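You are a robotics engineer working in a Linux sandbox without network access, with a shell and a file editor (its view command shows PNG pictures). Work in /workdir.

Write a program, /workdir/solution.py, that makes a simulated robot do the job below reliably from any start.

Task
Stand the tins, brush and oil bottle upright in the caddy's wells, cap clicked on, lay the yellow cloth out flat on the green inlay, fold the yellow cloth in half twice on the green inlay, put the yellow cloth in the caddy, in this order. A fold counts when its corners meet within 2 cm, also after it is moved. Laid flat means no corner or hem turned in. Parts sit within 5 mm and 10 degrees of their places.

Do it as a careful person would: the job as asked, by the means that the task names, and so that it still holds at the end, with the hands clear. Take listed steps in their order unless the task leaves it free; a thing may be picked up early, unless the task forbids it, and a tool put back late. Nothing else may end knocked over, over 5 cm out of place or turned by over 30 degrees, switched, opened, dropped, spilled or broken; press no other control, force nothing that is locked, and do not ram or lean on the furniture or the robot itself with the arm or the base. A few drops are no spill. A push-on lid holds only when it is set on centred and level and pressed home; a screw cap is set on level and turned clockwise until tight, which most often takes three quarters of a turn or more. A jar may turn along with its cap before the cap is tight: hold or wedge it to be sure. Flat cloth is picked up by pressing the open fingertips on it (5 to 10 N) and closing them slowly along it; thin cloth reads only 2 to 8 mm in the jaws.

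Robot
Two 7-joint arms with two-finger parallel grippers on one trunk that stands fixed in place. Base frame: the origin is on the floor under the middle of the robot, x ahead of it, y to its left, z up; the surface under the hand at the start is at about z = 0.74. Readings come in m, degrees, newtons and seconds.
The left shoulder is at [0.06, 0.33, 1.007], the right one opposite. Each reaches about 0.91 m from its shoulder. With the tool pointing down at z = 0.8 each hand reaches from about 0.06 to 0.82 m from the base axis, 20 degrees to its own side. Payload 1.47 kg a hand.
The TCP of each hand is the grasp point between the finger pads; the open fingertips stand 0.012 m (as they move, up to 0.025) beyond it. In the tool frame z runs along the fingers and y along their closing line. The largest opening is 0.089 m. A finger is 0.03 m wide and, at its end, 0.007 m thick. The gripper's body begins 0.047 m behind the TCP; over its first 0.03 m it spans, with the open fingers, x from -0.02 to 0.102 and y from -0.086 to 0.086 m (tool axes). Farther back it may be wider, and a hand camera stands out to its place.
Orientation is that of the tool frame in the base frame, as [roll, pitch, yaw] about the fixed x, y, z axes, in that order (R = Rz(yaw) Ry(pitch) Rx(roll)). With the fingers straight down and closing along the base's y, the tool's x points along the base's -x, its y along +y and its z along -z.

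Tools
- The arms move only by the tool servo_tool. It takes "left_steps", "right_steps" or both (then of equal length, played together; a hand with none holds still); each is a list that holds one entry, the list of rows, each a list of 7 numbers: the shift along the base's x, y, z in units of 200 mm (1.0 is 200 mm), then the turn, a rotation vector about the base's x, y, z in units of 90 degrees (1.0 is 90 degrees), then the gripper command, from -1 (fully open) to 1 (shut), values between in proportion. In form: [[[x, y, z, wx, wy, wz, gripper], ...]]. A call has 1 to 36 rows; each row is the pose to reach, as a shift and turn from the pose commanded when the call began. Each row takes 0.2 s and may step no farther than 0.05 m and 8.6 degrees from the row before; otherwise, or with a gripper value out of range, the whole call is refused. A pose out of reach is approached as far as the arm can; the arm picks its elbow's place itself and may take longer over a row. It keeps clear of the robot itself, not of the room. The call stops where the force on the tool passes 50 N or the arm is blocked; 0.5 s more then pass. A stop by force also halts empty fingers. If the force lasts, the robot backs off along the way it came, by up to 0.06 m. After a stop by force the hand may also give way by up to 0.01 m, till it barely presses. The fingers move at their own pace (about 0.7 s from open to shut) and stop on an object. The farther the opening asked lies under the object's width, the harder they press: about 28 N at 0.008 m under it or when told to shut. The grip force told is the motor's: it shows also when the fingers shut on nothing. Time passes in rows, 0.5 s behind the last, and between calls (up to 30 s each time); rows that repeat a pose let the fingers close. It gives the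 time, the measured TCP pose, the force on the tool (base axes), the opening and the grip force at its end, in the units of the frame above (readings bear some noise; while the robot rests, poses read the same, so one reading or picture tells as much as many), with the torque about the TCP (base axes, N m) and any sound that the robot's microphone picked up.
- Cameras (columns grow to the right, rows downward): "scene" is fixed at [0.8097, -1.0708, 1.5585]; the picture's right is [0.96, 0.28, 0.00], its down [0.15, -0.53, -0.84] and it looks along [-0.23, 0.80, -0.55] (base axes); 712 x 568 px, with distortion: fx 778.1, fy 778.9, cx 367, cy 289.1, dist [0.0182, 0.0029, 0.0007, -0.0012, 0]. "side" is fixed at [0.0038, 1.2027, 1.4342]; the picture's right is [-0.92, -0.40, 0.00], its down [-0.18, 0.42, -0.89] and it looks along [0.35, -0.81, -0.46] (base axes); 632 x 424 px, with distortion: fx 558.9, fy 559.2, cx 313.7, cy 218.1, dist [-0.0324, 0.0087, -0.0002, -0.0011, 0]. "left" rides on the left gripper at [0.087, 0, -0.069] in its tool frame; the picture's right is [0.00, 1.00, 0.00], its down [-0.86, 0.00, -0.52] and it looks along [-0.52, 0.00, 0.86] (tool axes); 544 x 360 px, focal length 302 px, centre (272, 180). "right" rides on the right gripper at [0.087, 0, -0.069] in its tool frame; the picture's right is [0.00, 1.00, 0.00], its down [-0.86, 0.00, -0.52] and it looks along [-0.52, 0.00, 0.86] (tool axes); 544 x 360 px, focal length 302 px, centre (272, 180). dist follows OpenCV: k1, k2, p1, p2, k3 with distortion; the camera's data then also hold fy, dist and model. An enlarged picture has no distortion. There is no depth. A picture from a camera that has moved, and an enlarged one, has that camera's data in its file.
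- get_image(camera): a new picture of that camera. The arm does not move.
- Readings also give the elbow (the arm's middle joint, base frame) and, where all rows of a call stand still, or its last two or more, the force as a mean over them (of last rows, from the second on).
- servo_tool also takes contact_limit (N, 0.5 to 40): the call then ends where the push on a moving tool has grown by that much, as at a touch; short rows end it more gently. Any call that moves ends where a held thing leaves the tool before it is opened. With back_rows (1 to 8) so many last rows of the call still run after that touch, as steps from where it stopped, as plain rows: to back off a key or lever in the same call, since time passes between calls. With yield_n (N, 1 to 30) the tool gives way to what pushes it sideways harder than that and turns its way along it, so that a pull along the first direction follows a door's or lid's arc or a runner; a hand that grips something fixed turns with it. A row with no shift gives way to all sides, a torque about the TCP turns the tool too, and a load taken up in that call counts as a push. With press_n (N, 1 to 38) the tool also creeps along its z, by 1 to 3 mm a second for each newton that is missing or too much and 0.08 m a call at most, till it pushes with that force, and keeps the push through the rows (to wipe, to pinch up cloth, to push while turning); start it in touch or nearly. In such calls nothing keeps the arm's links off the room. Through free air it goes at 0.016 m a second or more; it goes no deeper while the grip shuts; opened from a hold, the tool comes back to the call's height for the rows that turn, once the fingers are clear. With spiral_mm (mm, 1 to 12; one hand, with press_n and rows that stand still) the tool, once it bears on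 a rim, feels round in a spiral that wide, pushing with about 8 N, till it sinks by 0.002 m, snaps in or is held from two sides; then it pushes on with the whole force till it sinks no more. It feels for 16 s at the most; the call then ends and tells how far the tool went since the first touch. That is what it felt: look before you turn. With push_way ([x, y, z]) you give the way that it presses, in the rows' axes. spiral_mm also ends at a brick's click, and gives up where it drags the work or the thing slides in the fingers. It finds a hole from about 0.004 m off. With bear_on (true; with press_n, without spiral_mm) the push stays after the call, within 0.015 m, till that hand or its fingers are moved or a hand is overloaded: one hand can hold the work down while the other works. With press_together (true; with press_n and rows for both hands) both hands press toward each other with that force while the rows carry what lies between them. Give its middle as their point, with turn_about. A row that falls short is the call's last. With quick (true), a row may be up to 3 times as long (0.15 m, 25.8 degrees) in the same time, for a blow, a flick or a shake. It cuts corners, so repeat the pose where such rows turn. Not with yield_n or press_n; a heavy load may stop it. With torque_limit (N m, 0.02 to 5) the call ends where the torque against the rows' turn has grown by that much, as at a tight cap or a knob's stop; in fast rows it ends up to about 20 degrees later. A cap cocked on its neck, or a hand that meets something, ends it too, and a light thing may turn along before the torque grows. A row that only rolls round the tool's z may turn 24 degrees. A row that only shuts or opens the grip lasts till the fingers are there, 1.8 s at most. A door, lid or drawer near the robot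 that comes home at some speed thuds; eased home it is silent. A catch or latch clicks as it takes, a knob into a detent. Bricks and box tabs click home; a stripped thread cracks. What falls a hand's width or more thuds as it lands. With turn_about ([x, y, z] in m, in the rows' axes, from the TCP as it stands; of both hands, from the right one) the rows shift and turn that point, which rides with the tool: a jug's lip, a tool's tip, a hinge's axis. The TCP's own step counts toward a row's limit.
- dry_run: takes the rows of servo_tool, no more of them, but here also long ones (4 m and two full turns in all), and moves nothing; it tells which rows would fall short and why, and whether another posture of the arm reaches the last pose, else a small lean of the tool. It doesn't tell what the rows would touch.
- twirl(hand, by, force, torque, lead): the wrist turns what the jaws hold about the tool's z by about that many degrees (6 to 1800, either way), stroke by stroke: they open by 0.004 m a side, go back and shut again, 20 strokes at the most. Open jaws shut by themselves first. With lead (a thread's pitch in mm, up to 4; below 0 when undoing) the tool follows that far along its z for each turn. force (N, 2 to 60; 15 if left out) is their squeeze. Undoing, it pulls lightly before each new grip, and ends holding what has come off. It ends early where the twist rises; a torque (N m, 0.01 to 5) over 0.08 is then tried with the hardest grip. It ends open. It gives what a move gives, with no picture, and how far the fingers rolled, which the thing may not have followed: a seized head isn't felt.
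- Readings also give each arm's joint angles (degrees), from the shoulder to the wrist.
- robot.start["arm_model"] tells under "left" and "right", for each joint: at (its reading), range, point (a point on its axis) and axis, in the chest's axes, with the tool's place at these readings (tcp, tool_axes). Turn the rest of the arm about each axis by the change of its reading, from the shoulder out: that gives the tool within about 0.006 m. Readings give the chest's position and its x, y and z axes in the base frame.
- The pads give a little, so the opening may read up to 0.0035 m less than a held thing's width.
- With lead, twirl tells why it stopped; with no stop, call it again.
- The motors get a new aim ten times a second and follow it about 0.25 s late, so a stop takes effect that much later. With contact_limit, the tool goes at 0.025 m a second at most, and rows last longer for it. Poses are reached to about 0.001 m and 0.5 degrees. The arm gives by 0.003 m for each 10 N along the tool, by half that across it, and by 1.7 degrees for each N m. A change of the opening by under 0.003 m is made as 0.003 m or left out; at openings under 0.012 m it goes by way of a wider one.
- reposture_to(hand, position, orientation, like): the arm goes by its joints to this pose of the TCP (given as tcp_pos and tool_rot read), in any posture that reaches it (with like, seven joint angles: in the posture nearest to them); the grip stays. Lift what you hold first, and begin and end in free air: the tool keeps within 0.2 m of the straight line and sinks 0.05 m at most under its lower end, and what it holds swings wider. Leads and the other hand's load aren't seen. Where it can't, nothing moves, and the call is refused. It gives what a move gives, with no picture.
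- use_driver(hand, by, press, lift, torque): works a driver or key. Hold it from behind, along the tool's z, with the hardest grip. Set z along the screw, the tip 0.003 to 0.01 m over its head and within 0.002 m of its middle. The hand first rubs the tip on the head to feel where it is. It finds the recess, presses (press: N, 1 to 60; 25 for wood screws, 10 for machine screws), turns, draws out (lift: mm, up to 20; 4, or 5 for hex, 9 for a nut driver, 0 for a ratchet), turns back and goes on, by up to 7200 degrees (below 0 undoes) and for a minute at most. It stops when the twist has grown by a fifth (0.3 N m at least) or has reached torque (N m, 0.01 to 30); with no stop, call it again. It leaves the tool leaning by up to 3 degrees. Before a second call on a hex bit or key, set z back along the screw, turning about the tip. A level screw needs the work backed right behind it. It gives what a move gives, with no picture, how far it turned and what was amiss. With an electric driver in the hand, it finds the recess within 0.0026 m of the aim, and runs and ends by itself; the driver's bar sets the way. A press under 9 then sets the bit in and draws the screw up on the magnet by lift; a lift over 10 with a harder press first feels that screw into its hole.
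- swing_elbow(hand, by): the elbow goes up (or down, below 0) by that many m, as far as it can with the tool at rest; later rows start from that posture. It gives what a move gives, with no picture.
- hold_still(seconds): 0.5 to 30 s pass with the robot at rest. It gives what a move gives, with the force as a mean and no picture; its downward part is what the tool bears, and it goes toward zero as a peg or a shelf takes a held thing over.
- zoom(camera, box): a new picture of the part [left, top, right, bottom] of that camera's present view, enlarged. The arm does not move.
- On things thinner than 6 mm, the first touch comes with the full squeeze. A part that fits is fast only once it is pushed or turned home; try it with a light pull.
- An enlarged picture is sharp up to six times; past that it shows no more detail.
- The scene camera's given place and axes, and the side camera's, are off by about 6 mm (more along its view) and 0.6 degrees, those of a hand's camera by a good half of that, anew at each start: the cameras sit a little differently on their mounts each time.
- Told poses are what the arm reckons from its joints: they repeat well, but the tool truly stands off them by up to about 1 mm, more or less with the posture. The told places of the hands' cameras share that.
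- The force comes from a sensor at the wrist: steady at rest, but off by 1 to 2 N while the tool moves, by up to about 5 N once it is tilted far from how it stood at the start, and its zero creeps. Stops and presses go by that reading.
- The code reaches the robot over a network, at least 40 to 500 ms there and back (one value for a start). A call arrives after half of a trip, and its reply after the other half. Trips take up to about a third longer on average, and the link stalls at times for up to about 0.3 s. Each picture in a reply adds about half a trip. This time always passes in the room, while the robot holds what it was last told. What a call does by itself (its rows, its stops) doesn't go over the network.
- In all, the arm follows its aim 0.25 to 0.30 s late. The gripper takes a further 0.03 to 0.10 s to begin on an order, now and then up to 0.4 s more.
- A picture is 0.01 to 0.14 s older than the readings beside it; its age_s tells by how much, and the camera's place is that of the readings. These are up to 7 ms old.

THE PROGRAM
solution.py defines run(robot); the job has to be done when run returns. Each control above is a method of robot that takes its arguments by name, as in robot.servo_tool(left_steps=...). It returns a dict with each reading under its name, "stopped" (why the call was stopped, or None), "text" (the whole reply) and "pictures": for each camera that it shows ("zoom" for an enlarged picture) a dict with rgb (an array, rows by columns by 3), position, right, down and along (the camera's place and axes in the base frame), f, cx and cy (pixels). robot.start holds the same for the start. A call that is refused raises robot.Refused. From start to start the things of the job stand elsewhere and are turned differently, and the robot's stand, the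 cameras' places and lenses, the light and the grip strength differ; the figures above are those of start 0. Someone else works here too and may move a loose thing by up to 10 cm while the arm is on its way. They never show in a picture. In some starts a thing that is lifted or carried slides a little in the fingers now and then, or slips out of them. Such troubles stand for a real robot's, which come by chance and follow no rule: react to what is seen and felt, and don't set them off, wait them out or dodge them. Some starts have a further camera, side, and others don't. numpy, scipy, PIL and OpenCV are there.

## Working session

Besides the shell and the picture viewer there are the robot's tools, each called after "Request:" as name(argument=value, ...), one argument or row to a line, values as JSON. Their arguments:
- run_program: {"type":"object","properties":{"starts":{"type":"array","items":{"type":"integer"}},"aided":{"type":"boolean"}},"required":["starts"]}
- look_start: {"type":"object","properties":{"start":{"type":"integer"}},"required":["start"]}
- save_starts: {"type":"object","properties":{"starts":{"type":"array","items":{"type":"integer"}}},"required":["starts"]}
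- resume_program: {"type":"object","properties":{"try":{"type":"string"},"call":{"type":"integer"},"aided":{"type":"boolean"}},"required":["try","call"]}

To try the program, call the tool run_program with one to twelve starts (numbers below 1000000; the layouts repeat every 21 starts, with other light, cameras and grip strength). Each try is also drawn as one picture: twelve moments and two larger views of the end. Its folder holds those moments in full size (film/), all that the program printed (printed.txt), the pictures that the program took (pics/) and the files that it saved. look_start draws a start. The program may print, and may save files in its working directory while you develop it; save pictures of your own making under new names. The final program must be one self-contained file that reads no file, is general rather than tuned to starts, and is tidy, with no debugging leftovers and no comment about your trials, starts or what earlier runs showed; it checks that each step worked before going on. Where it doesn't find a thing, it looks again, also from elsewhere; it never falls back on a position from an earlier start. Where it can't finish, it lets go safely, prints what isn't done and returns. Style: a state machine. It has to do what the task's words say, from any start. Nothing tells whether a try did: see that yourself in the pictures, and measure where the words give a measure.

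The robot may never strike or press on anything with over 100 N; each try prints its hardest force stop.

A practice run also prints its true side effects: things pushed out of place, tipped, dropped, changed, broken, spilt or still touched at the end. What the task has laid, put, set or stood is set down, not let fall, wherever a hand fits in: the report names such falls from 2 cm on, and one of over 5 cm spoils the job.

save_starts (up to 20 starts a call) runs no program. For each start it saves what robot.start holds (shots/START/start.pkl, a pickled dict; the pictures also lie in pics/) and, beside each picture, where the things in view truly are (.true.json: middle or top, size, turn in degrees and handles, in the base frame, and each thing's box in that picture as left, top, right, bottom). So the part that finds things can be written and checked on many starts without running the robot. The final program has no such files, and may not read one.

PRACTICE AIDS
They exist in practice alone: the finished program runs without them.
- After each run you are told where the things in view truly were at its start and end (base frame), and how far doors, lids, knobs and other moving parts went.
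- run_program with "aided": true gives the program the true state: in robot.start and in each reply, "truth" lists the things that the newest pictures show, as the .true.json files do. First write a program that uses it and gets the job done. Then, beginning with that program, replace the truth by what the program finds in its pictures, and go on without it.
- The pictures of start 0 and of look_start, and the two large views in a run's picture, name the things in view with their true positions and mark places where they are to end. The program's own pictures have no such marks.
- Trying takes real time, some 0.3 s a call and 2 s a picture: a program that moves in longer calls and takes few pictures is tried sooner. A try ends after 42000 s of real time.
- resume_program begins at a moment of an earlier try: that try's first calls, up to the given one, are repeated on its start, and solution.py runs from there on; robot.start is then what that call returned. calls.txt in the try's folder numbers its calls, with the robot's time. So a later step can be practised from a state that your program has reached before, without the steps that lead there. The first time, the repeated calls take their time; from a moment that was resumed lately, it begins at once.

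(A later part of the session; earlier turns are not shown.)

```bash
cd /workdir; cat src/75_pincher.py
```

```text
# ----------------------------------------------------------------------------
# Looking at the cloth, pinching it and letting it go
# ----------------------------------------------------------------------------

# Where the cloth is pinched, the azimuth along which the jaws had best close, and from how wide.
# With `inward` the fingers have to lean that way, so that they bear on the cloth's very edge.
Pinch = collections.namedtuple("Pinch", "point way opening inward", defaults=[None])
DOWN = [0, 0, -1]


def pinching(pinch, level, face, lean):
    """The pose whose fingertips rest on both sides of the pinch's point."""
    q = pose((0, 0, 0), face, lean, pinch.opening)
    heel = -PAD * np.clip(lean / 8, -1, 1)
    q[:3] = at(pinch.point, level) - axes(q) @ [heel, 0, tip_length(pinch.opening)]
    q[:2] -= 0.008 * np.clip(lean / 15, -1, 1) * heading(face)
    return q


def swept_spheres(q):
    """The hand, with the points that its fingertips pass as they shut."""
    centres, radii = hand_spheres(q)
    swept = tip_of(q) + np.array(list(itertools.product((-PAD, PAD), np.linspace(-q[6] / 2, q[6] / 2, 9), [0]))) @ axes(q).T
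    return np.vstack([centres, swept]), np.pad(radii, (0, len(swept)))


def resting(hand, q, level, by=(0.0, 0.0), opening=0.0):
    """The pose with its tips shifted, and its lowest point at a level."""
    q = moved(by_tip(hand, at(tip_of(q)[:2] + by, level + 0.003), q[3], q[4:6]), opening=opening)
    return moved(q, UP * (level - lowest(q)))


class Hold:
    """The poses in which both hands have the cloth, to be carried about as one."""

    def __init__(self, poses, table):
        self.poses, self.table = poses, table
        left, right = (tip_of(poses[h])[:2] for h in HANDS)
        self.middle, self.span, self.line = (left + right) / 2, norm(left - right), 90 + wrap(azimuth(left - right) - 90)

    def at(self, xy, height, line=90.0, back=0.0):
        """The poses with their middle over xy, the left hand at the azimuth `line` from the right one,
        and the fingers leaned back toward the cloth that they draw."""
        turn = line - self.line
        spin, half = turning(np.radians(turn) * UP)[:2, :2], heading(line) * self.span / 2
        return {h: by_tip(h, at(xy + SIDE[h] * half, self.table + height), q[3] + turn, spin @ q[4:6] + back * heading(line + 90))
                for h, q in self.poses.items()}

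    def straighten(self, xy, height):
        """Takes as much lean out of the hands as they can do without, side by side over xy."""
        leaning = self.poses
        for share in np.linspace(0, 1, 5):
            self.poses = {h: pose(q, q[3], share * q[4:6], q[6]) for h, q in leaning.items()}
            if arms_gap(*self.at(xy, height).values()) > 0.03:
                break

    def lifting(self, xy, height):
        """The stations that lift the cloth and turn it on the way to xy, till the hands stand abreast."""
        first = min(height, 0.15)
        return [self.at(self.middle + share * (xy - self.middle), first + share * (height - first),
                        self.line + share * (90 - self.line)) for share in np.linspace(0, 1, 6)]


class Pincher:
    def __init__(self, scout):
        self.scout, self.arms, self.eyes, self.room = scout, scout.arms, scout.eyes, scout.room
        self.inlay = None

    def overview(self, xy):
        view = self.scout.view_of("left", at(xy, self.room.table), 0.48, (0, -8, -16, -24), (0,))
        if view is None:
            raise Trouble("the left hand cannot look at the inlay")
        return view

    def find_inlay(self):
        for x, y in ((-0.09, 0.3), (-0.15, 0.2), (0.0, 0.35)):
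            self.inlay = Inlay.find(self.overview(self.room.caddy.top[:2] + (x, y)), self.room.table)
            if self.inlay:
                caddy = self.room.caddy
                self.inlay.right = max(self.inlay.right, *(caddy.point(*caddy.HALF * (s, 1))[1] + 0.005 for s in (-1, 1)))
                log('   inlay', self.inlay.near, self.inlay.right, self.inlay.left, len(self.inlay.others), self.room.caddy.top, self.room.caddy.yaw, self.eyes.correction['left'].tolist())  #DBG
                return
        raise Trouble("the inlay was not found")

    def look(self):
        """The cloth as it lies now, from as many places as it takes to see all of it."""
        inlay, level = self.inlay, self.room.table + 0.002
        plan = Plan((inlay.near - 0.1, inlay.right - 0.3), (inlay.near + 0.62, inlay.right + 0.6), 0.001)
        spots = np.array([(0.17, 0.18), (0.05, 0.18), (0.3, 0.18), (0.2, -0.02), (0.2, 0.38)]) + (inlay.near, inlay.right)
        self.scout.travel({"left": viewing(at(spots[0], level), 0.48), "right": Scout.PARKED["right"]})
        views = []
        for spot in spots:
            views.append(self.overview(spot))
            sheet = Sheet.find(views, plan, level)
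            if sheet and sheet.whole:
                break
        if sheet is None:
            raise Trouble("the cloth was not found")
        if len(views) == 1:
            low, high = sheet.border.min(0) - 0.015, sheet.border.max(0) + 0.015
            views.insert(0, self.eyes.zoom("left", views[0], np.array([at(low, level), at(high, level)])))
            sheet = Sheet.find(views, plan, level) or sheet
        logsheet(self, sheet, views)  #DBG
        return sheet

    def gape(self, sheet, ahead, aside):
        """How far the top layer stands up and back at a point of the cloth's right (0) or left (1) border.
        Seen from low over the cloth's middle, it seems to lie the farther out, the higher it stands."""
        spot, patches = sheet.point(ahead, aside), []
        point, ways = at(spot, self.floor(sheet.middle) + 0.002), [unit(spot - sheet.point(*p)) for p in ((ahead, 0.5), (0.5, aside))]
        inward = -unit(ways[0] + abs(2 * ahead - 1) * ways[1])
        hand, other = HANDS if (spot + 0.24 * inward)[1] > 0 else HANDS[::-1]
        self.scout.park(other)
        for slants, faces in (((0, -15), range(-60, 61, 30)), ((62, 54, 46), azimuth(inward) + np.array([0, 10, -10]))):
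            view = self.scout.view_of(hand, point, 0.3, slants, faces)
            if view is None:
                raise Trouble(f"the {hand} hand cannot look at the cloth's border")
            patches.append(Patch(self.eyes.zoom(hand, view, point + Patch.SPAN * np.vstack([np.eye(3), -np.eye(3)])), point))
        self.scout.park(hand)
        steep, low = patches
        back, shifts = steep.inner_edge(), [low.reach(*pair) - steep.reach(*pair) for pair in (ways, ways[::-1])]
        rise = max(0, np.mean([(shift + back) / max(slope, 1) for shift, slope in shifts]))
        keep('gape', [(p.picture, p.mask, p.ray) for p in patches], (point, ways)); loggape(rise, back, point, shifts)  #DBG
        return np.hypot(rise, back)

    def trails(self):
        """Whether the scene camera shows cloth at the table's edge."""
        inlay, view = self.inlay, self.eyes.look("scene")
        strip = Plan((inlay.near - 0.05, inlay.right - 0.02), (inlay.near + 0.005, inlay.left + 0.02), 0.004)
        return cloth_coloured(strip.lay(view, self.room.table)[0] * (view.grey.mean() / view.grey)).sum() > 12

    def floor(self, xy):
        """The height of what the cloth lies on."""
        return self.room.caddy.tray()[2] if self.room.caddy.over_tray(at(xy, 0)) else self.room.table

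    def wrists_clear(self, poses):
        return all(norm(q[4:6]) < 50 and self.room.clearance(*wrist_spheres(h, q)) > 0.01 for h, q in poses.items())

    def stances(self, hand, pinch, turn=0.0, offs=(0,)):
        """Poses for a pinch with their costs, cheapest first; the hand has to be free to turn on by `turn`."""
        found, out, level = [], outward(hand, pinch.point), self.floor(pinch.point)
        for off, side in itertools.product(offs, (90, -90)):
            face = out + wrap(pinch.way + off + side - out)
            for lean in range(-24, 49, 6):
                q = pinching(pinch, level, face, lean)
                if pinch.inward is not None and q[4:6] @ pinch.inward < 11:
                    continue
                if abs(face - out) < 160 and abs(face + turn - out) < 155 and in_reach(hand, q) and self.wrists_clear({hand: q}):
                    centres, radii = swept_spheres(moved(q, 0.004 * UP))
                    if min(self.room.clearance(centres, radii), self.inlay.clearance(centres, radii)) > 0.0035:
                        found.append((abs(off) / 25 + abs(lean) / 30 + (lean / 40) ** 2 + abs(face + turn / 2 - out) / 300, q))
        return sorted(found, key=lambda f: f[0])[:30]

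    def holds_for(self, pinches, xy, height, offs=(0,)):
        """The handiest holds at two pinches, {hand: pinch}, that can be lifted to over xy: [(cost, hold)]."""
        turn = wrap(90 - azimuth(pinches["left"].point - pinches["right"].point))
        options = [[(cost, q, arm_spheres(h, q)) for cost, q in self.stances(h, pinches[h], turn, offs)] for h in HANDS]
        found = []
        for (a, left, first), (b, right, second) in sorted(itertools.product(*options), key=lambda o: o[0][0] + o[1][0])[:150]:
            hold = Hold({"left": left, "right": right}, self.room.table)
            gap = gap_between(first, second)
            if gap > 0.015 and all(abs(left[3] - h.poses["left"][3]) + abs(right[3] - h.poses["right"][3]) > 40 for _, h in found):
                gap = min([gap] + [arms_gap(*poses.values()) for poses in hold.lifting(xy, height)])
                found += [(a + b + 20 * max(0, 0.04 - gap), hold)] * (gap > 0.01)
            if len(found) == 3:
                break
        return found

    def least_gap(self, way):
        rows = self.arms.rows(by_hand(way), 0.025, 12)
        return min(map(arms_gap, rows["left"], rows["right"])) if len(rows) == 2 else 1.0

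    def approach(self, poses, onward=()):
        """Brings the hands to just over poses, each from its own side, if the arms can go there and onward."""
        over = {h: moved(q, 0.03 * UP) for h, q in poses.items()}
        aside = {h: drawn_in(h, moved(q, (-0.04, 0.1 * SIDE[h], 0.1))) for h, q in over.items()}
        ways = [self.scout.way_to(over, via=via) for via in (None, aside)]
        for gap, way in sorted(((self.least_gap(way), way) for way in ways), key=lambda w: -min(round(w[0], 2), 0.04)):
            log('   way gap', round(gap, 3), len(way))  #DBG
            if gap > 0.01 and self.arms.can_follow(by_hand(way + [poses, *onward])):
                self.arms.go(by_hand(way))
                return True
        return False

    def load(self, hand):
        """The force on a hand, and the torque about its fingertips."""
        q, force = self.arms.pose(hand), self.arms.force(hand)
        return np.array([force, self.arms.read(hand, "ft_torque") - np.cross(tip_of(q) - q[:3], force)])

    def press(self, poses, force):
        """Comes down from just over poses and presses on the cloth, rocking each hand until both of its
        fingertips bear alike. Returns the reading that stands for the force."""
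        arms = self.arms
        arms.go({h: [moved(q, 0.013 * UP)] for h, q in poses.items()}, step=0.012)
        idle = {h: self.load(h) for h in poses}
        reading = float(np.clip(force + np.mean([load[0, 2] for load in idle.values()]), 2, 30))
        rock = {h: np.zeros(7) for h in poses}
        arms.move({h: [moved(q, 0.005 * UP)] for h, q in poses.items()})
        for _ in range(7):
            arms.move({h: [arms.pose(h) + rock[h]] * 4 for h in poses}, press_n=reading, push_way=DOWN)
            even = True
            for h, q in poses.items():
                push, torque = self.load(h) - idle[h]
                line, lever = unit(axes(q)[:2, 1]), q[6] / 2 + 0.0035
                uneven = across(torque) @ line / (force * lever)
                rock[h][4:6] = line * np.clip(uneven, -1, 1) * 0.9
                even &= push[2] > 0.6 * force and (abs(uneven) < 0.15 or q[6] == 0)
                log('   press', h, round(push[2], 1), round(uneven, 2), arms.pose(h)[4:6].round(2))  #DBG
            if even:
                break
        return reading

    def holds(self, hand):
        return 0.0007 < self.arms.width(hand) < 0.02 and self.arms.opening[hand] < 0.001

    def tighten(self, hands):
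        """Shuts the jaws once more where the cloth has given way and left them slack."""
        arms = self.arms
        for _ in range(3):
            slack = [h for h in hands if arms.read(h, "finger_force") < 16]
            if slack:
                log('   SLACK', [(arms.width(h), float(arms.read(h, "finger_force"))) for h in slack])  #DBG
                arms.move({h: [moved(arms.pose(h), opening=opening) for opening in (0.007, 0.0, 0.0)] for h in slack})

    def nip(self, poses, force):
        """Presses the open fingertips on the cloth and shuts them slowly. Returns the reading that stands for the force."""
        arms = self.arms
        reading = self.press(poses, force)
        arms.move({h: [moved(arms.pose(h), opening=share * q[6]) for share in (*np.linspace(1, 0, 9), 0, 0)]
                   for h, q in poses.items()}, press_n=reading, push_way=DOWN)
        self.tighten(poses)
        log('   NIP', force, [arms.width(h) for h in poses])  #DBG
        return reading

    def scoop(self, hand, q, inward, force):
        """Sweeps the cloth's edge toward the inner finger, which stays still, and squeezes it only once the
        fingertips are off the table, so that the layers do not slide on each other."""
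        arms = self.arms
        reading = self.press({hand: q}, force)
        arms.move({hand: [moved(arms.pose(hand), at(inward, 0) * (q[6] - opening) / 2, opening=opening)
                          for opening in (*np.linspace(q[6], 0.014, 7), 0.014, 0.014)]}, press_n=reading, push_way=DOWN)
        raised = moved(arms.pose(hand), 0.008 * UP)
        arms.move({hand: [raised] + [moved(raised, opening=0.0)] * 2})
        self.tighten([hand])
        log('   SCOOP', arms.width(hand))  #DBG

    def unpinch(self, poses, reading):
        """Opens the pressing fingertips again, which draws the cloth out flat, and lifts them off it."""
        arms = self.arms
        arms.move({h: [moved(arms.pose(h), opening=share * q[6]) for share in (0.25, 0.5, 0.75, 1, 1, 1)]
                   for h, q in poses.items()}, press_n=reading, push_way=DOWN)
        arms.move({h: [moved(arms.pose(h), 0.008 * UP)] for h in poses})

    def lift(self, hands, height):
        """Lifts the pinched cloth a little and tells whether all hands hold it."""
        arms = self.arms
        arms.move({h: [arms.pose(h)] * 3 for h in hands}, press_n=3, push_way=DOWN)
        arms.go({h: [moved(arms.pose(h), share * height * UP) for share in (0.4, 1)] for h in hands})
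        log('   PINCH', 0.0, [arms.width(h) for h in hands], [arms.pose(h)[3:].round(3).tolist() for h in hands])  #DBG
        return all(self.holds(h) for h in hands)

    def pinch(self, poses, force, lift=0.025):
        self.nip(poses, force)
        return self.lift(poses, lift)

    def carry(self, stations, **options):
        self.arms.go(by_hand(stations), **options)
        if not all(self.holds(h) for h in stations[0]):
            raise Trouble("the cloth has slipped out")

    def lowered(self, poses, height):
        return {h: resting(h, q, self.room.table + height) for h, q in poses.items()}

    def let_go(self, hands, level, stroke=(0.0, 0.0)):
        """Opens the jaws, strokes the pinched bit down with their tips at a level, and lifts them."""
        arms, ways = self.arms, {}
        for h in hands:
            q = arms.pose(h)
            height = max(level, lowest(q)) if arms.force(h)[2] > 8 else level
            way = [resting(h, q, height, share * np.array(stroke), 0.02) for share in (0.33, 0.67, 1)]
            ways[h] = way + [moved(way[-1], 0.05 * UP)]
        arms.move({h: [moved(arms.pose(h), opening=0.014)] for h in hands})
        arms.move(ways)

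    def set_down(self, hands=HANDS):
        """Lowers what the hands hold onto the inlay, where they are, and lets go."""
        self.arms.move(by_hand([self.lowered({h: self.arms.pose(h) for h in hands}, 0.012)]), step=0.02, contact_limit=8)
        self.let_go(hands, min(lowest(self.arms.pose(h)) for h in hands))

    def bring_back(self):
        """Draws cloth that one hand or both still hold over the inlay and sets it down there."""
        arms, inlay = self.arms, self.inlay
        hands = [h for h in HANDS if self.holds(h)]
        if hands:
            if len(hands) == 1:
                self.scout.park(*(h for h in HANDS if h not in hands))
            middle = np.mean([tip_of(arms.pose(h)) for h in hands], axis=0)
            spot = np.array([inlay.near + 0.28, inlay.middle(SHORT), self.room.table + 0.09])
            lift = UP * max(0, spot[2] - middle[2])
            arms.move({h: [by_tip(h, tip_of(arms.pose(h)) + by, arms.pose(h)[3], arms.pose(h)[4:6]) for by in (lift, spot - middle)]
                       for h in hands}, step=0.03)
            self.set_down(hands)
```

```bash
cd /workdir; cat src/70_cloth.py
```

```text
# ----------------------------------------------------------------------------
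# Seeing the inlay and the cloth
# ----------------------------------------------------------------------------

LONG, SHORT = 0.412, 0.297
FARTHEST = 0.858
# How far the corners may lie apart after one fold and after two, and how far the top one may seem to stand off.
MISFIT = {1: 0.016, 2: 0.015}
GAPE = 0.019
Corner = collections.namedtuple("Corner", "tip sides sharp")


def cloth_coloured(rgb):
    r, g, b, _ = shares(rgb)
    return (r - b > 0.22) & (r > g) & (r - g < 0.25)


class Inlay:
    """The green inlay: its corner nearest to the robot's right, and the lane on it that is free of other things."""

    def __init__(self, near, right, left, others):
        self.near, self.right, self.left, self.others = near, right, left, others

    @classmethod
    def find(cls, view, table):
        plan = Plan((0.15, -0.5), (1.1, 0.7), 0.002)
        points = plan.points(table)
        seen = view.sees(points)
        green, yellow = (view.sample(view.colours[name], points) > 0.5 for name in ("green", "yellow"))
        found = pieces(opened(closed(green, 3), 4), 15000)
        if not found:
            return None
        edges = []
        for mask, valid in ((found[0], seen & ~yellow), (found[0].T, (seen & ~yellow).T)):
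            first, lines = mask.argmax(0), np.arange(mask.shape[1])
            bordered = (first > 5) & valid[first - 5, lines]
            if bordered.sum() < 40:
                return None
            edges.append(np.percentile(first[bordered], 15) - 1.5)
        near, right = plan.place(edges)
        ahead, aside = points[..., 0] - near, points[..., 1] - right
        lane = (ahead > 0.01) & (ahead < 0.5) & (aside > SHORT) & (aside < 0.6)
        others = opened(lane & seen & ~found[0] & ~closed(yellow, 3), 6)
        return cls(near, right, points[others][:, 1].min(initial=right + 0.6), points[::6, ::6][others[::6, ::6]] + 0.012 * UP)

    def middle(self, span):
        """The y along which a cloth of this width is laid: well onto the inlay, as far as the right arm reaches."""
        handy = np.sqrt((FARTHEST - 0.015) ** 2 - (self.near + LONG - SHOULDER["right"][0]) ** 2) + SHOULDER["right"][1]
        return min(np.clip(handy, self.right + 0.02, self.right + 0.05) + span / 2, (self.right + self.left) / 2)

    def overhang(self, points):
        """How far points lie beyond the lane's near, right and left border."""
        return np.array([self.near - points[:, 0].min(), self.right - points[:, 1].min(), points[:, 1].max() - self.left])

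    def clearance(self, centres, radii):
        return gap_between((centres, radii), (self.others, np.full(len(self.others), 0.026))) if len(self.others) else 1.0


class Sheet:
    """The cloth as it is seen from above: its outline on the table, and the corners of that outline."""

    def __init__(self, plan, mask, whole):
        self.plan, self.mask, self.whole = plan, mask, whole
        self.area = mask.sum() * plan.cell ** 2
        self.middle = plan.place(np.argwhere(mask).mean(0))
        border = ndimage.gaussian_filter1d(plan.place(outline(mask)), 1.5, axis=0, mode="wrap")
        run = np.concatenate([[0], np.cumsum(np.linalg.norm(np.roll(border, -1, 0) - border, axis=1))])
        marks = np.arange(0, run[-1], 0.001)
        self.border = np.stack([np.interp(marks, run[:-1], c, period=run[-1]) for c in border.T], 1)

    @classmethod
    def find(cls, views, plan, level):
        """The largest yellow patch; each picture fills in what those before it do not show."""
        picture, seen = np.zeros((*plan.shape, 3), np.uint8), np.zeros(plan.shape, bool)
        for view in views:
            laid, valid = plan.lay(view, level)
            picture[valid & ~seen] = np.clip(laid * (view.grey.mean() / view.grey), 0, 255)[valid & ~seen]
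            seen |= valid
        found = pieces(opened(cloth_coloured(picture) & seen, 1), 0.006 / plan.cell ** 2)
        if not found:
            return None
        mask = ndimage.binary_fill_holes(found[0])
        return cls(plan, mask, not (mask & ~ndimage.binary_erosion(seen, iterations=5)).any())

    def corners(self):
        """The outline's outward bends; `sharp` (0 to 1) tells how much each is like one of the cloth's own."""
        border, found = self.border, []
        back, on = np.roll(border, 18, 0) - border, np.roll(border, -18, 0) - border
        cosine = (back * on).sum(1) / np.linalg.norm(back, axis=1) / np.linalg.norm(on, axis=1)
        outer = self.plan.value(self.mask, border + (back + on) / 3) > 0.5
        peaks = (cosine == ndimage.maximum_filter1d(cosine, 25, mode="wrap")) & (cosine > -0.88) & outer
        for k in np.flatnonzero(peaks):
            runs = [border[(k + s * np.arange(5, 27)) % len(border)] for s in (-1, 1)]
            sides = np.array([unit(run[11:].mean(0) - run[:11].mean(0)) for run in runs])
            normals = np.array([across(side) for side in sides])
            feet = np.array([run.mean(0) for run in runs])
            tip = np.linalg.lstsq(normals, (normals * feet).sum(1), rcond=None)[0]
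            angle = np.degrees(np.arccos(np.clip(sides[0] @ sides[1], -1, 1)))
            blunt = np.linalg.norm(border - tip, axis=1).min()
            sharp = ramp(angle, 120, 100) * ramp(angle, 20, 70) * ramp(blunt, 0.009, 0.004)
            found.append(self.squared(Corner(tip if blunt < 0.004 else border[k], sides, float(sharp))))
        return found

    def squared(self, corner):
        """A corner of the nearly open cloth that is only rounded off, taken as if it were whole."""
        k = np.argmin(np.linalg.norm(self.quad - corner.tip, axis=1))
        if corner.sharp < 0.8 and self.nearly_open and norm(self.quad[k] - corner.tip) < 0.019:
            return Corner(self.quad[k], np.array([unit(self.quad[(k + s) % 4] - self.quad[k]) for s in (-1, 1)]), 0.8)
        return corner

    def box(self):
        """The corners of the smallest rectangle round the outline: near right, near left, far left, far right."""
        points = cv2.boxPoints(cv2.minAreaRect((1000 * self.border).astype(np.float32))) / 1000
        return np.array(sorted(points, key=lambda p: (225 + 45 - azimuth(p - points.mean(0))) % 360), float)

    def quad(self):
        """Like the box, but with each side laid along the outline."""
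        sides = []
        for a, b in zip(self.box, np.roll(self.box, -1, 0)):
            share = (self.border - a) @ (b - a) / norm(b - a) ** 2
            depth = np.abs((self.border - a) @ across(unit(b - a)))
            points = self.border[(np.abs(share - 0.5) < 0.43) & (depth < 0.045)]
            if len(points) < 500 * norm(b - a):
                return self.box
            fit = cv2.fitLine((1000 * points).astype(np.float32), cv2.DIST_HUBER, 1.5, 0.01, 0.001).ravel()
            sides.append((*across(fit[:2]), across(fit[:2]) @ fit[2:] / 1000))
        return np.array([np.linalg.solve(pair[:, :2], pair[:, 2]) for pair in np.stack([np.roll(sides, 1, 0), sides], 1)])

    def point(self, ahead, aside):
        """A point by its shares of the way from the near side to the far one, and from the right to the left."""
        return np.array([(1 - ahead) * (1 - aside), (1 - ahead) * aside, ahead * aside, ahead * (1 - aside)]) @ self.quad

    def length(self, aside=0.5):
        return norm(self.point(1, aside) - self.point(0, aside))

    def width(self, ahead=0.5):
        return norm(self.point(ahead, 1) - self.point(ahead, 0))

    def off_outline(self, xy):
        return float(np.linalg.norm(self.border - xy, axis=1).min())

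    @property
    def nearly_open(self):
        return self.area > max(0.76 * LONG * SHORT, 0.93 * self.length() * self.width())

    def shortfalls(self):
        """How much is missing of the whole cloth's length and width, and at its corners beyond a mere curl."""
        return ([LONG - self.length(aside) for aside in (0.2, 0.8)] + [SHORT - self.width(ahead) for ahead in (0.3, 0.7)]
                + [self.off_outline(corner) - 0.005 for corner in self.quad])

    @property
    def flat(self):
        return self.area > 0.97 * LONG * SHORT and max(self.shortfalls()) < 0.0105

    @property
    def foldable(self):
        """Whether it is flat but for far corners that stand up, which the first fold draws out again."""
        shortfalls = self.shortfalls()
        return self.area > 0.97 * LONG * SHORT and max(shortfalls[:6]) < 0.0105 and max(shortfalls[6:]) < 0.02

    @property
    def hemmed(self):
        """Whether it lies open but for a narrow hem that is turned in along a long side."""
        return self.area > 0.9 * LONG * SHORT and min(self.shortfalls()[2:4]) > 0.008

    @property
    def skew(self):
        """How far the far side stands to the left of the near one."""
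        return (self.point(1, 0.5) - self.point(0, 0.5)) @ unit(self.point(0.5, 1) - self.point(0.5, 0))

    @property
    def doubled(self):
        """Whether it lies folded in even layers, which a pinch at its border would take together."""
        size = sorted((self.length(), self.width()))
        halves = np.array([(LONG / 2, SHORT), (SHORT / 2, LONG), (SHORT / 2, LONG / 2)])
        return self.area > 0.88 * np.prod(size) and np.abs(halves - size).max(1).min() < 0.025

    @property
    def spine(self):
        """The middle of the twice folded cloth's long side that lies ahead or to the right, and the way from it inward."""
        ends = [(0.5, 0), (0.5, 1)] if self.length() > self.width() else [(1, 0.5), (0, 0.5)]
        return self.point(*ends[0]), unit(self.point(*ends[1]) - self.point(*ends[0]))

    def misfit(self, folds, hidden=0.0):
        """How far apart the corners are after one or two folds, by how much the cloth's size is off what is due.
        So much of its length and width may be hidden."""
        lengths, widths = ([side(share) for share in (0.1, 0.9)] for side in (self.length, self.width))
        if folds == 2 and lengths < widths:
            lengths, widths = widths, lengths
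        length, width = LONG / 2 + 0.003, SHORT if folds == 1 else SHORT / 2 + 0.003
        along, aside = (max(0, weight * (max(sizes) - due), due - hidden - min(sizes))
                        for sizes, due, weight in ((lengths, length, 1), (widths, width, folds)))
        return np.hypot(2 / folds * along, aside) + (self.area < 0.93 * (length - hidden) * (width - hidden))

    def ledge(self, view, level, far):
        """How far the top layer stands back from the left side at a corner; its edge shows as a step in brightness."""
        corner = self.point(far, 1)
        along, inward = unit(self.point(1 - far, 1) - corner), unit(self.point(far, 0) - corner)
        light = np.log(view.rgb[..., :2].astype(np.float32).sum(-1) + 1)
        runs, depths, steps = np.arange(0.012, 0.075, 0.001)[:, None], np.arange(0, 0.042, 0.0005), []
        for slope in np.arange(-0.16, 0.09, 0.02):
            points = corner + runs[..., None] * along + (depths + slope * runs)[..., None] * inward
            rise = ndimage.gaussian_filter1d(view.sample(light, np.insert(points, 2, level, axis=-1)), 1.6, axis=1, order=1)
            rise -= ndimage.gaussian_filter1d(np.clip(rise, -0.01, 0.01), 8, axis=1)
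            rise = np.percentile(rise, 35, axis=0) * (np.minimum(depths - 0.001, depths + slope * runs.max()) > 0.004)
            steps.append((rise.max(), depths[rise.argmax()]))
        step, depth = max(steps)
        log('   LEDGE', round(200 * step, 2), round(1000 * depth, 1))  #DBG
        return depth if step > 0.006 else 0.0


class Patch:
    """A close picture of the cloth's border round a point, laid onto the level of that point."""

    SPAN = 0.06

    def __init__(self, view, point):
        self.plan, self.ray = Plan(point[:2] - self.SPAN, point[:2] + self.SPAN, 0.0005), point - view.position
        self.offsets = (self.plan.points(0) - point)[..., :2]
        self.picture, seen = self.plan.lay(view, point[2])
        found = pieces(closed(cloth_coloured(self.picture * (view.grey.mean() / view.grey)) & seen, 4), 4000)
        if not found:
            raise Trouble("the cloth's border was not seen from close by")
        self.mask = ndimage.binary_fill_holes(found[0])

    def reach(self, way, beside):
        """How far the cloth at the point and beside it seems to reach that way,
        and by how much more it would for each metre of height."""
        offsets = self.offsets[self.mask]
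        return np.array([(offsets[offsets @ beside > -0.018] @ way).max(), self.ray[:2] @ way / -self.ray[2]])

    def inner_edge(self):
        """How far inside the outline a sharp edge shows: that of a raised layer."""
        light = np.log(self.picture[..., :2].astype(np.float32).sum(-1) + 1)
        detail = np.abs(cv2.GaussianBlur(light, (0, 0), 1) - cv2.GaussianBlur(light, (0, 0), 2.5))
        near = self.mask & (np.linalg.norm(self.offsets, axis=-1) < 0.04)
        sharp = near & (detail > max(0.045, 5 * np.median(detail[near])))
        depths = np.sort(ndimage.distance_transform_edt(self.mask) * sharp, axis=None)
        return max(0.0, depths[-20] * self.plan.cell - 0.0015)
```

```bash
cd /workdir; grep -nE "=====|caddy|TROUBLE|left " runs/128_start116/log.txt | cut -c1-200 | head -120
```

```text
1:===== get_ready None 0
5:   posture left [ -0.4 -34.2  -6.5 128.8  -3.5  85.1  -5.6] [-0.062   0.3349  1.2789] -0.025
18:   caddy [ 0.69751574 -0.31927407  0.76549677] -0.49559427299840864 0.9015897047691143 [-0.00140708  0.00045543 -0.00239805 -0.00067918  0.00896069  0.00201324]
19:===== next_part None 13
20:===== search_part polish tin 13
25:   caddy check [-1.   0.9 -0. ] 0.04 0.91
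37:===== locate_part polish tin 19
43:===== take_part polish tin 22
52:===== carry_part polish tin 28
59:===== put_part polish tin 31
65:===== check_part polish tin 35
71:   caddy check [ 0.1 -0.1  0. ] 0.18 0.77
72:===== next_part polish tin 38
73:===== locate_part wax tin 38
79:===== take_part wax tin 41
88:===== carry_part wax tin 47
95:===== put_part wax tin 50
101:===== check_part wax tin 54
107:   caddy check [ 0.3  1.3 -0. ] -0.04 0.72
108:===== next_part wax tin 57
109:===== locate_part brush 57
115:===== take_part brush 60
124:===== carry_part brush 66
125:#67 servo_tool t=111.3 real5  n15 R[0.6379, -0.276, 0.8135][-90, 0, -1] F[-0.2, -0.1, 0.2] w0.0048 g0.1 | stopped in row 15 (right hand): the held thing left the tool; the commanded pose is now th
126:TROUBLE the brush has slipped out
129:===== search_part brush 69
134:   caddy check [-0.9  1.5 -0. ] -0.15 0.86
144:===== locate_part brush 75
150:===== take_part brush 78
160:===== carry_part brush 85
167:===== put_part brush 88
173:===== check_part brush 92
180:   caddy check [-1.4  0.2 -0. ] 0.09 0.88
181:===== next_part brush 96
182:===== locate_part oil bottle 96
188:===== take_part oil bottle 99
229:===== free_part oil bottle 139
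230:TROUBLE no way was found to carry the oil bottle
231:===== search_part oil bottle 139
238:   caddy check [-0.8  1.6 -0. ] -0.16 0.9
247:===== locate_part oil bottle 145
253:===== take_part oil bottle 148
262:===== carry_part oil bottle 154
269:===== put_part oil bottle 157
279:===== check_part oil bottle 164
285:   caddy check [4.5 0.6 0. ] -0.85 0.34
286:===== next_part oil bottle 167
287:===== locate_part bottle cap 167
298:===== take_part bottle cap 173
307:===== carry_part bottle cap 179
314:===== put_part bottle cap 182
320:===== locate_part bottle cap 186
332:===== take_part bottle cap 193
342:===== carry_part bottle cap 200
350:===== put_part bottle cap 204
356:===== check_part bottle cap 208
362:   caddy check [ 2.8  3.5 -0. ] -0.14 0.37
363:===== click_cap bottle cap 211
369:===== check_part bottle cap 216
375:   caddy check [ 2.2  4.  -0. ] 0.09 0.4
376:===== next_part bottle cap 219
377:===== find_inlay None 219
381:   posture left [ 28.5  25.3  24.7  88.2 -55.   27.7  56.7] [0.1981 0.2301 1.252 ] -0.023
385:   left 2 0.49537037037037035 [ 0.00258925  0.0016804  -0.01102742 -0.00185182  0.00284393 -0.01529996]
387:   posture left [ 18.5   9.3  24.5  92.2 -28.8  57.9  52.4] [0.143  0.2789 1.2882] -0.011
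390:===== _l None 226
392:   posture left [ 17.    7.6  23.8  93.6 -26.8  57.6  50.1] [0.136  0.2852 1.291 ] -0.01
395:   posture left [ 16.8   7.1  23.7  95.  -26.9  56.   50.7] [0.134  0.286  1.2918] -0.009
401:   posture left [  3.3 -34.7  -9.  129.   -5.2  85.3  -4.1] [-0.0631  0.345   1.2769] -0.035
404:   caddy check [ 3.8  1.3 -0. ] -0.25 0.36
416:   caddy [ 0.70206616 -0.31974364  0.76538248] -2.8055077575121143 0.7364130434782609 []
417:===== finish None 243
419:   posture left [  3.2 -34.3  -8.9 128.8  -5.2  85.2  -3.6] [-0.0621  0.3449  1.278 ] -0.034
```

```bash
cd /workdir; cat src/65_stower.py
```

```text
# ----------------------------------------------------------------------------
# Finding, taking and putting the parts with the right hand
# ----------------------------------------------------------------------------

class Stower:
    def __init__(self, scout):
        self.scout, self.arms, self.eyes, self.room = scout, scout.arms, scout.eyes, scout.room
        self.route = None

    def close_up(self, view, shape, place):
        return self.eyes.zoom("right", view, place[0] + (shape.rims(place) - place[0]) * (1 + 0.024 / shape.length))

    def survey(self, wanted):
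        """Looks over the table from more and more places until the wanted part is made out;
        failing that, the likeliest place is kept for a close look."""
        room = self.room
        views, doubtful, loose = [], [], [shape for shape in PARTS if shape not in room.stowed]
        for k in range(len(Scout.LOOKOUTS)):
            view = self.scout.lookout(k)
            if view and not views and not self.scout.caddy_stands(view):
                self.scout.measure_caddy()
            views = views[-1:] + [view] if view else views
            if view is None or len(views) < 2:
                continue
            for shape in list(loose):
                found = sorted(((likeness - room.doubt(shape, place[0]), place)
                                for likeness, place in self.candidates(shape, views) if likeness > 0.3), key=lambda f: -f[0])
                log('   survey', k, shape.name, [(round(f[0], 2), np.round(f[1][0], 3).tolist()) for f in found[:1]])  #DBG
                if found and found[0][0] > 0.5:
                    room.places[shape] = found[0][1]
                    loose.remove(shape)
                else:
                    room.places.pop(shape, None)
                    doubtful += found[:1] * (shape is wanted)
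            if wanted not in loose:
                return
        if not doubtful:
            raise Trouble(f"the {wanted.name} was not found")
        room.places[wanted] = max(doubtful, key=lambda f: f[0])[1]

    def candidates(self, shape, views):
        """Places where the part may be, best first, but for those in another part or in the dark of an empty well."""
        room, goal = self.room, self.room.goal(shape)
        wells = [room.caddy.well(owner) for owner in Caddy.WELLS if owner not in room.stowed] if shape is CAP else []
        found = [(likeness, place) for likeness, place in room.search(shape, views)
                 if all(other.distance(p, place[0]) > 0 for other, p in room.places.items() if other is not shape)
                 and all(norm((well - place[0])[:2]) > 0.012 for well in wells)]
        if shape is CAP and BOTTLE in room.stowed:
            found.append((min(CAP.likeness(view, goal[0][None], UP)[0] for view in views), goal))
        return sorted(found, key=lambda f: -f[0])

    def locate(self, shape, slants):
        """Measures a part's place from close above; False if it is not about where it was last seen."""
        guess = self.room.places[shape][0]
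        for _ in range(2):
            view = self.scout.view_of("right", guess, 0.23, slants)
            found = self.candidates(shape, [view]) if view else []
            if not found or found[0][0] < 0.4:
                return False
            best, (centre, _) = max(found, key=lambda f: f[0] - 0.5 * norm(f[1][0] - guess))
            if norm((centre - guess)[:2]) < 0.035:
                break
            guess = centre
        found = [f for f in found if f[0] > best - 0.35 and norm(f[1][0] - centre) < 0.045]
        close = self.eyes.zoom("right", view, centre + (shape.length / 2 + 0.018) * np.vstack([np.eye(3), -np.eye(3)]))
        fits = [(*shape.fit(place, [close], above=self.hidden_below(place)), likeness) for likeness, place in found]
        place, share, likeness = max(fits, key=lambda f: f[1] + 0.4 * f[2])
        log('   locate', shape.name, np.round(place[0], 4), np.round(place[1], 2), round(share, 2), round(likeness, 2)); logtruth(shape, place)  #DBG
        if share < (0.2 if likeness > 0.95 and standing(place[1]) else 0.5):
            return False
        self.room.places[shape] = self.open_end_down(place, close) if shape is CAP else place
        return self.others_in_place(view, shape)

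    def hidden_below(self, place):
        caddy = self.room.caddy
        in_block = (np.abs(caddy.local(place[0])[:2]) < caddy.HALF).all() and not caddy.over_tray(place[0])
        return caddy.top[2] if in_block else 0.0

    def others_in_place(self, view, shape):
        """Whether the taller loose parts that the picture shows are still where they were."""
        return all(other.likeness(view, centre[None], axis)[0] > 0.15
                   for other, (centre, axis) in self.room.places.items()
                   if other is not shape and other not in self.room.stowed and other.half_height(axis) > 0.012
                   and view.sees(other.rims((centre, axis))).all())

    def open_end_down(self, place, top_view):
        """The cap's place with its axis from the open end to the closed one, found by looking into its ends."""
        centre, axis = place

        def hollowness(view, end):
            (middle, way), share = CAP.fit((centre, -end), [view], RESTING, 0.003)
            face, light = middle - way * CAP.length / 2, view.rgb.astype(np.float32).mean(-1) + 2
            inner, rim = (np.median(view.sample(light, face + ring((0, 0, 0), r, 24)[0] @ frame_about(way).T))
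                          for r in (0.004, 0.0077))
            log('   hollow', np.round(end, 2), round(inner / rim, 2), round(share, 2))  #DBG
            return (0.75 - inner / rim) * (share > 0.4)

        if standing(axis):
            return centre, -UP if hollowness(top_view, UP) > 0 else UP
        evidence = 0.5 * (CAP.fit(place, [top_view])[1] - CAP.fit((centre, -axis), [top_view])[1])
        log('   chamfer', round(evidence, 2))  #DBG
        for sign in (1, -1) if evidence > 0 else (-1, 1):
            end = -sign * axis
            view = abs(evidence) < 0.3 and self.scout.view_of("right", centre, 0.25, (55, 45),
                                                              azimuth(end) + np.array([0, 20, -20]))
            if view:
                evidence += sign * hollowness(self.close_up(view, CAP, place), end)
        return centre, axis if evidence > 0 else -axis

    def plan(self, shape):
        """Whether there is a way for the part to its goal, or first into the tray, lying or standing so that it can go on."""
        room, start, goal = self.room, self.room.places[shape], self.room.goal(shape)
        planner = Planner(room, shape)

        def route_to(place, mouth):
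            for _, width, take, put in planner.grips(start, place)[:10]:
                way = planner.way(start, moved(take, opening=width), moved(put, opening=width), mouth)
                if way and self.arms.can_follow({"right": [way[0], take] + way + [put]}):
                    return Route(width, take, way, put, start, place)
            return None

        route = route_to(goal, room.goal(BOTTLE)[0][2] + BOTTLE.length / 2 if shape is CAP else room.caddy.top[2])
        if route is None:
            for place in planner.stopovers(start, goal)[:6]:
                route = route or route_to(place, room.caddy.top[2])
        route and log('   route', shape.name, 'take', np.round(route.take, 3).tolist(), 'put', np.round(route.put, 3).tolist(), 'way z', [round(float(q[2]), 3) for q in route.way], np.round(route.goal[1], 2))  #DBG
        self.route = route
        return route is not None

    def nudge(self, shape):
        """Draws a part that cannot be taken where it lies toward more room, with the shut fingertips on top of it."""
        room, arms, (centre, axis) = self.room, self.arms, self.room.places[shape]
        top, options = centre + shape.half_height(axis) * UP, []
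        bearing = max(range(0, 360, 15), key=lambda a: room.clearance(centre + at(0.03 * heading(a), 0.03), without=shape)
                      + 0.3 * (room.caddy.over_tray(centre + at(0.04 * heading(a), 0)) == room.caddy.over_tray(centre)))
        way = at(heading(bearing), 0)
        for face, lean in itertools.product(range(-135, 136, 15), (0, 12, 24)):
            q = by_tip("right", top, face, -lean * way[:2])
            q = moved(q, UP * (top[2] - lowest(q)))
            gap = min(room.clearance(*hand_spheres(moved(q, by)), without=shape) for by in (0 * UP, 0.03 * UP, 0.022 * way))
            options += [(strain("right", q) + lean / 20 - 200 * min(gap, 0.01), q)] * (gap > 0.002)
        if shape.half_height(axis) > 0.025 or not options:
            raise Trouble(f"no way was found to carry the {shape.name}")
        q = min(options, key=lambda o: o[0])[1]
        log('   NUDGE', bearing, q.round(3))  #DBG
        self.scout.travel({"right": moved(q, 0.012 * UP)})
        arms.move({"right": [moved(q, -0.004 * UP)]}, step=0.003, contact_limit=2.5)
        arms.move({"right": [moved(arms.pose("right"), 0.022 * way)]}, step=0.003)
        arms.shift("right", 0.04 * UP, step=0.01)

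    def holds(self):
        return (self.route is not None and self.arms.opening["right"] < self.route.width
                and -0.005 < self.arms.width("right") - self.route.width < 0.004)

    def pick(self, shape):
        """Takes the part after a last look at it; returns its place in the tool's axes."""
        arms, route = self.arms, self.route
        top = shape.rims(route.start)[:, 2].max()
        self.scout.travel({"right": moved(route.take, UP * (top + 0.016 - lowest(route.take)))})
        close = self.close_up(self.eyes.look("right"), shape, route.start)
        place, share = shape.fit(route.start, [close], above=self.hidden_below(route.start))
        off = at((place[0] - route.start[0])[:2], 0)
        log('   hover', np.round(off * 1000, 1), round(np.degrees(np.arccos(min(1, place[1] @ route.start[1]))), 1), round(share, 2))  #DBG
        if share < (0.4 if norm(off) < 0.003 else 0.6) or place[1] @ route.start[1] < 0.99:
            raise Trouble(f"the {shape.name} has moved")
        off *= 0.5 if norm(off) < 0.0025 else 1
        take = moved(route.take, off)
        arms.move({"right": [moved(arms.pose("right"), off), take]}, step=0.005, contact_limit=5)
        if arms.pose("right")[2] > take[2] + 0.003:
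            self.room.bumps.append(take)
            raise Trouble(f"the fingers met something at the {shape.name}")
        arms.move({"right": [moved(take, opening=route.width - 0.008)] * 2})
        if not self.holds():
            raise Trouble(f"the jaws missed the {shape.name}")
        del self.room.places[shape]
        frame = arms.frame("right")
        return (route.start[0] + off - arms.read("right", "tcp_pos")) @ frame, route.start[1] @ frame

    def carry(self, shape):
        way = [moved(q, opening=self.arms.opening["right"]) for q in self.route.way]
        self.arms.go({"right": way[:1] * 2 + way[1:]}, step=0.025, turn=6)
        if not self.holds():
            raise Trouble(f"the {shape.name} has slipped out")

    def held_place(self, held):
        frame = self.arms.frame("right")
        return self.arms.read("right", "tcp_pos") + frame @ held[0], frame @ held[1]

    def regard_held(self, shape, held):
        """The part's place in the tool's axes as the camera shows it now."""
        frame, place = self.arms.frame("right"), self.held_place(held)
        close = self.close_up(self.eyes.look("right"), shape, place)
        seen, share = shape.fit(place, [close], (0.004, 0.0002, 0.006, 0.002, 0.12, 0.002), 0.008, frame)
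        shift, tilt = seen[0] - place[0], np.degrees(np.arccos(min(1, seen[1] @ place[1])))
        log('   held', np.round(shift @ frame * 1000, 1), round(tilt, 1), round(share, 2)); logtruth(shape, place); logtruth(shape, seen)  #DBG
        if share < 0.5 or (norm(shift) < 0.002 and tilt < 3):
            return held
        return (seen[0] - self.arms.read("right", "tcp_pos")) @ frame, seen[1] @ frame

    def pose_for(self, held, goal):
        """The pose near the present one that has the held part at the goal."""
        now, (_, axis) = self.arms.pose("right"), self.held_place(held)
        frame = turning(np.cross(axis, goal[1])) @ self.arms.frame("right")
        face, lean = face_and_lean(frame, now[3])
        return pose(goal[0] - frame @ held[0], face, lean, now[6])

    def lower(self, put):
        """Goes down to a pose until the part bears; returns how far above the pose it came to rest."""
        arms = self.arms
        arms.move({"right": [moved(put, z=arms.pose("right")[2])]}, step=0.005)
        arms.move({"right": [moved(put, -0.0015 * UP)]}, step=0.004, contact_limit=4)
        return arms.pose("right")[2] - put[2]

    def put(self, shape, held, goal):
        """Lowers the held part onto the goal. If it lands on the rim, a broad one feels its way into its well,
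        and a slim one, which would tip in the jaws, is raised and tried close by."""
        arms, put, in_tray = self.arms, self.pose_for(held, goal), self.room.caddy.over_tray(goal[0])
        short = self.lower(put)
        log('   put short', round(short * 1000, 1))  #DBG
        for width in (4, 7) if shape.hold.width > 0.02 and not in_tray else ():
            if short > 0.009 and self.holds():
                arms.move({"right": [arms.pose("right")] * 2}, press_n=8, push_way=[0, 0, -1], spiral_mm=width)
                if arms.pose("right")[2] - put[2] < short - 0.0015:
                    self.lower(moved(arms.pose("right"), z=put[2]))
                short = arms.pose("right")[2] - put[2]
                log('   spiral short', round(short * 1000, 1))  #DBG
        for bearing in (0, 180, 60, -60, 120, -120) if shape.hold.width < 0.02 and not in_tray else ():
            if short > 0.009 and self.holds():
                arms.shift("right", 0.004 * UP)
                short = self.lower(moved(put, at(0.0021 * heading(put[3] + bearing), 0)))
                log('   peck short', bearing, round(short * 1000, 1)); logtruth(shape, goal)  #DBG
        if not self.holds():
            raise Trouble(f"the {shape.name} has slipped out")
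        if short > (0.018 if in_tray else 0.009):
            raise Trouble(f"the {shape.name} does not go home")
        self.let_go()
        self.room.places[shape] = goal

    def let_go(self):
        """Opens the jaws a little and draws them straight up."""
        arms = self.arms
        here = moved(arms.pose("right"), opening=max(arms.opening["right"], arms.width("right") + 0.012))
        arms.move({"right": [here, here]})
        self.route = None
        arms.go({"right": [moved(here, 0.012 * UP), moved(here, UP * max(0.02, self.room.table + 0.11 - lowest(here)))]},
                step=0.02)

    def put_back(self):
        """Takes what the hand holds back the way it came, and sets it down where it was taken."""
        now = self.arms.pose("right")
        way = [moved(q, 0.008 * UP, opening=now[6]) for q in self.route.way]
        nearest = min(range(len(way)), key=lambda k: norm((way[k] - now)[:2]))
        self.arms.go({"right": [moved(now, z=max(now[2], way[nearest][2]))] + way[nearest::-1]}, step=0.025, turn=6)
        self.lower(moved(self.route.take, -0.004 * UP, opening=now[6]))
        self.let_go()

    def is_home(self, shape, slants=(35, 20, -25)):
        """Looks whether the part stands upright at its goal, with the caddy where it was."""
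        goal = self.room.goal(shape)
        view = self.scout.view_of("right", goal[0], 0.24, slants)
        if view is None:
            return False
        spread = (0.003, 0.003, 0.003 if shape is CAP else 0.0005, 0.05, 0.05, 0.05)
        (centre, axis), share = shape.fit(goal, [self.close_up(view, shape, goal)], spread, above=self.hidden_below(goal))
        log('   CHECK', np.round((centre - goal[0]) * 1000, 1), np.round(axis, 3), share); logtruth(shape, (centre, axis))  #DBG
        return (share > 0.5 and norm(centre - goal[0]) < 0.0045 and axis[2] > np.cos(np.radians(8))
                and self.scout.caddy_stands(view, 0.3, 0.005))

    def press_cap(self):
        """Presses the cap with the shut fingertips, harder and harder, until it is heard to snap."""
        arms, top = self.arms, self.room.goal(CAP)[0] + UP * CAP.length / 2
        over = by_tip("right", top + 0.015 * UP, 0.0)
        self.scout.travel({"right": over})
        if not arms.move({"right": [moved(over, -0.022 * UP)]}, step=0.003, contact_limit=3):
            raise Trouble("the fingers did not meet the cap")
        before = arms.snaps
        for force in (10, 19, 28, 38, 38):
            if arms.snaps == before:
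                eased = moved(arms.pose("right"), at(np.clip(0.0005 * arms.force("right")[:2], -0.003, 0.003), 0))
                arms.move({"right": [eased] * 6}, press_n=force, push_way=[0, 0, -1])
        arms.shift("right", 0.05 * UP)
        return arms.snaps > before
```

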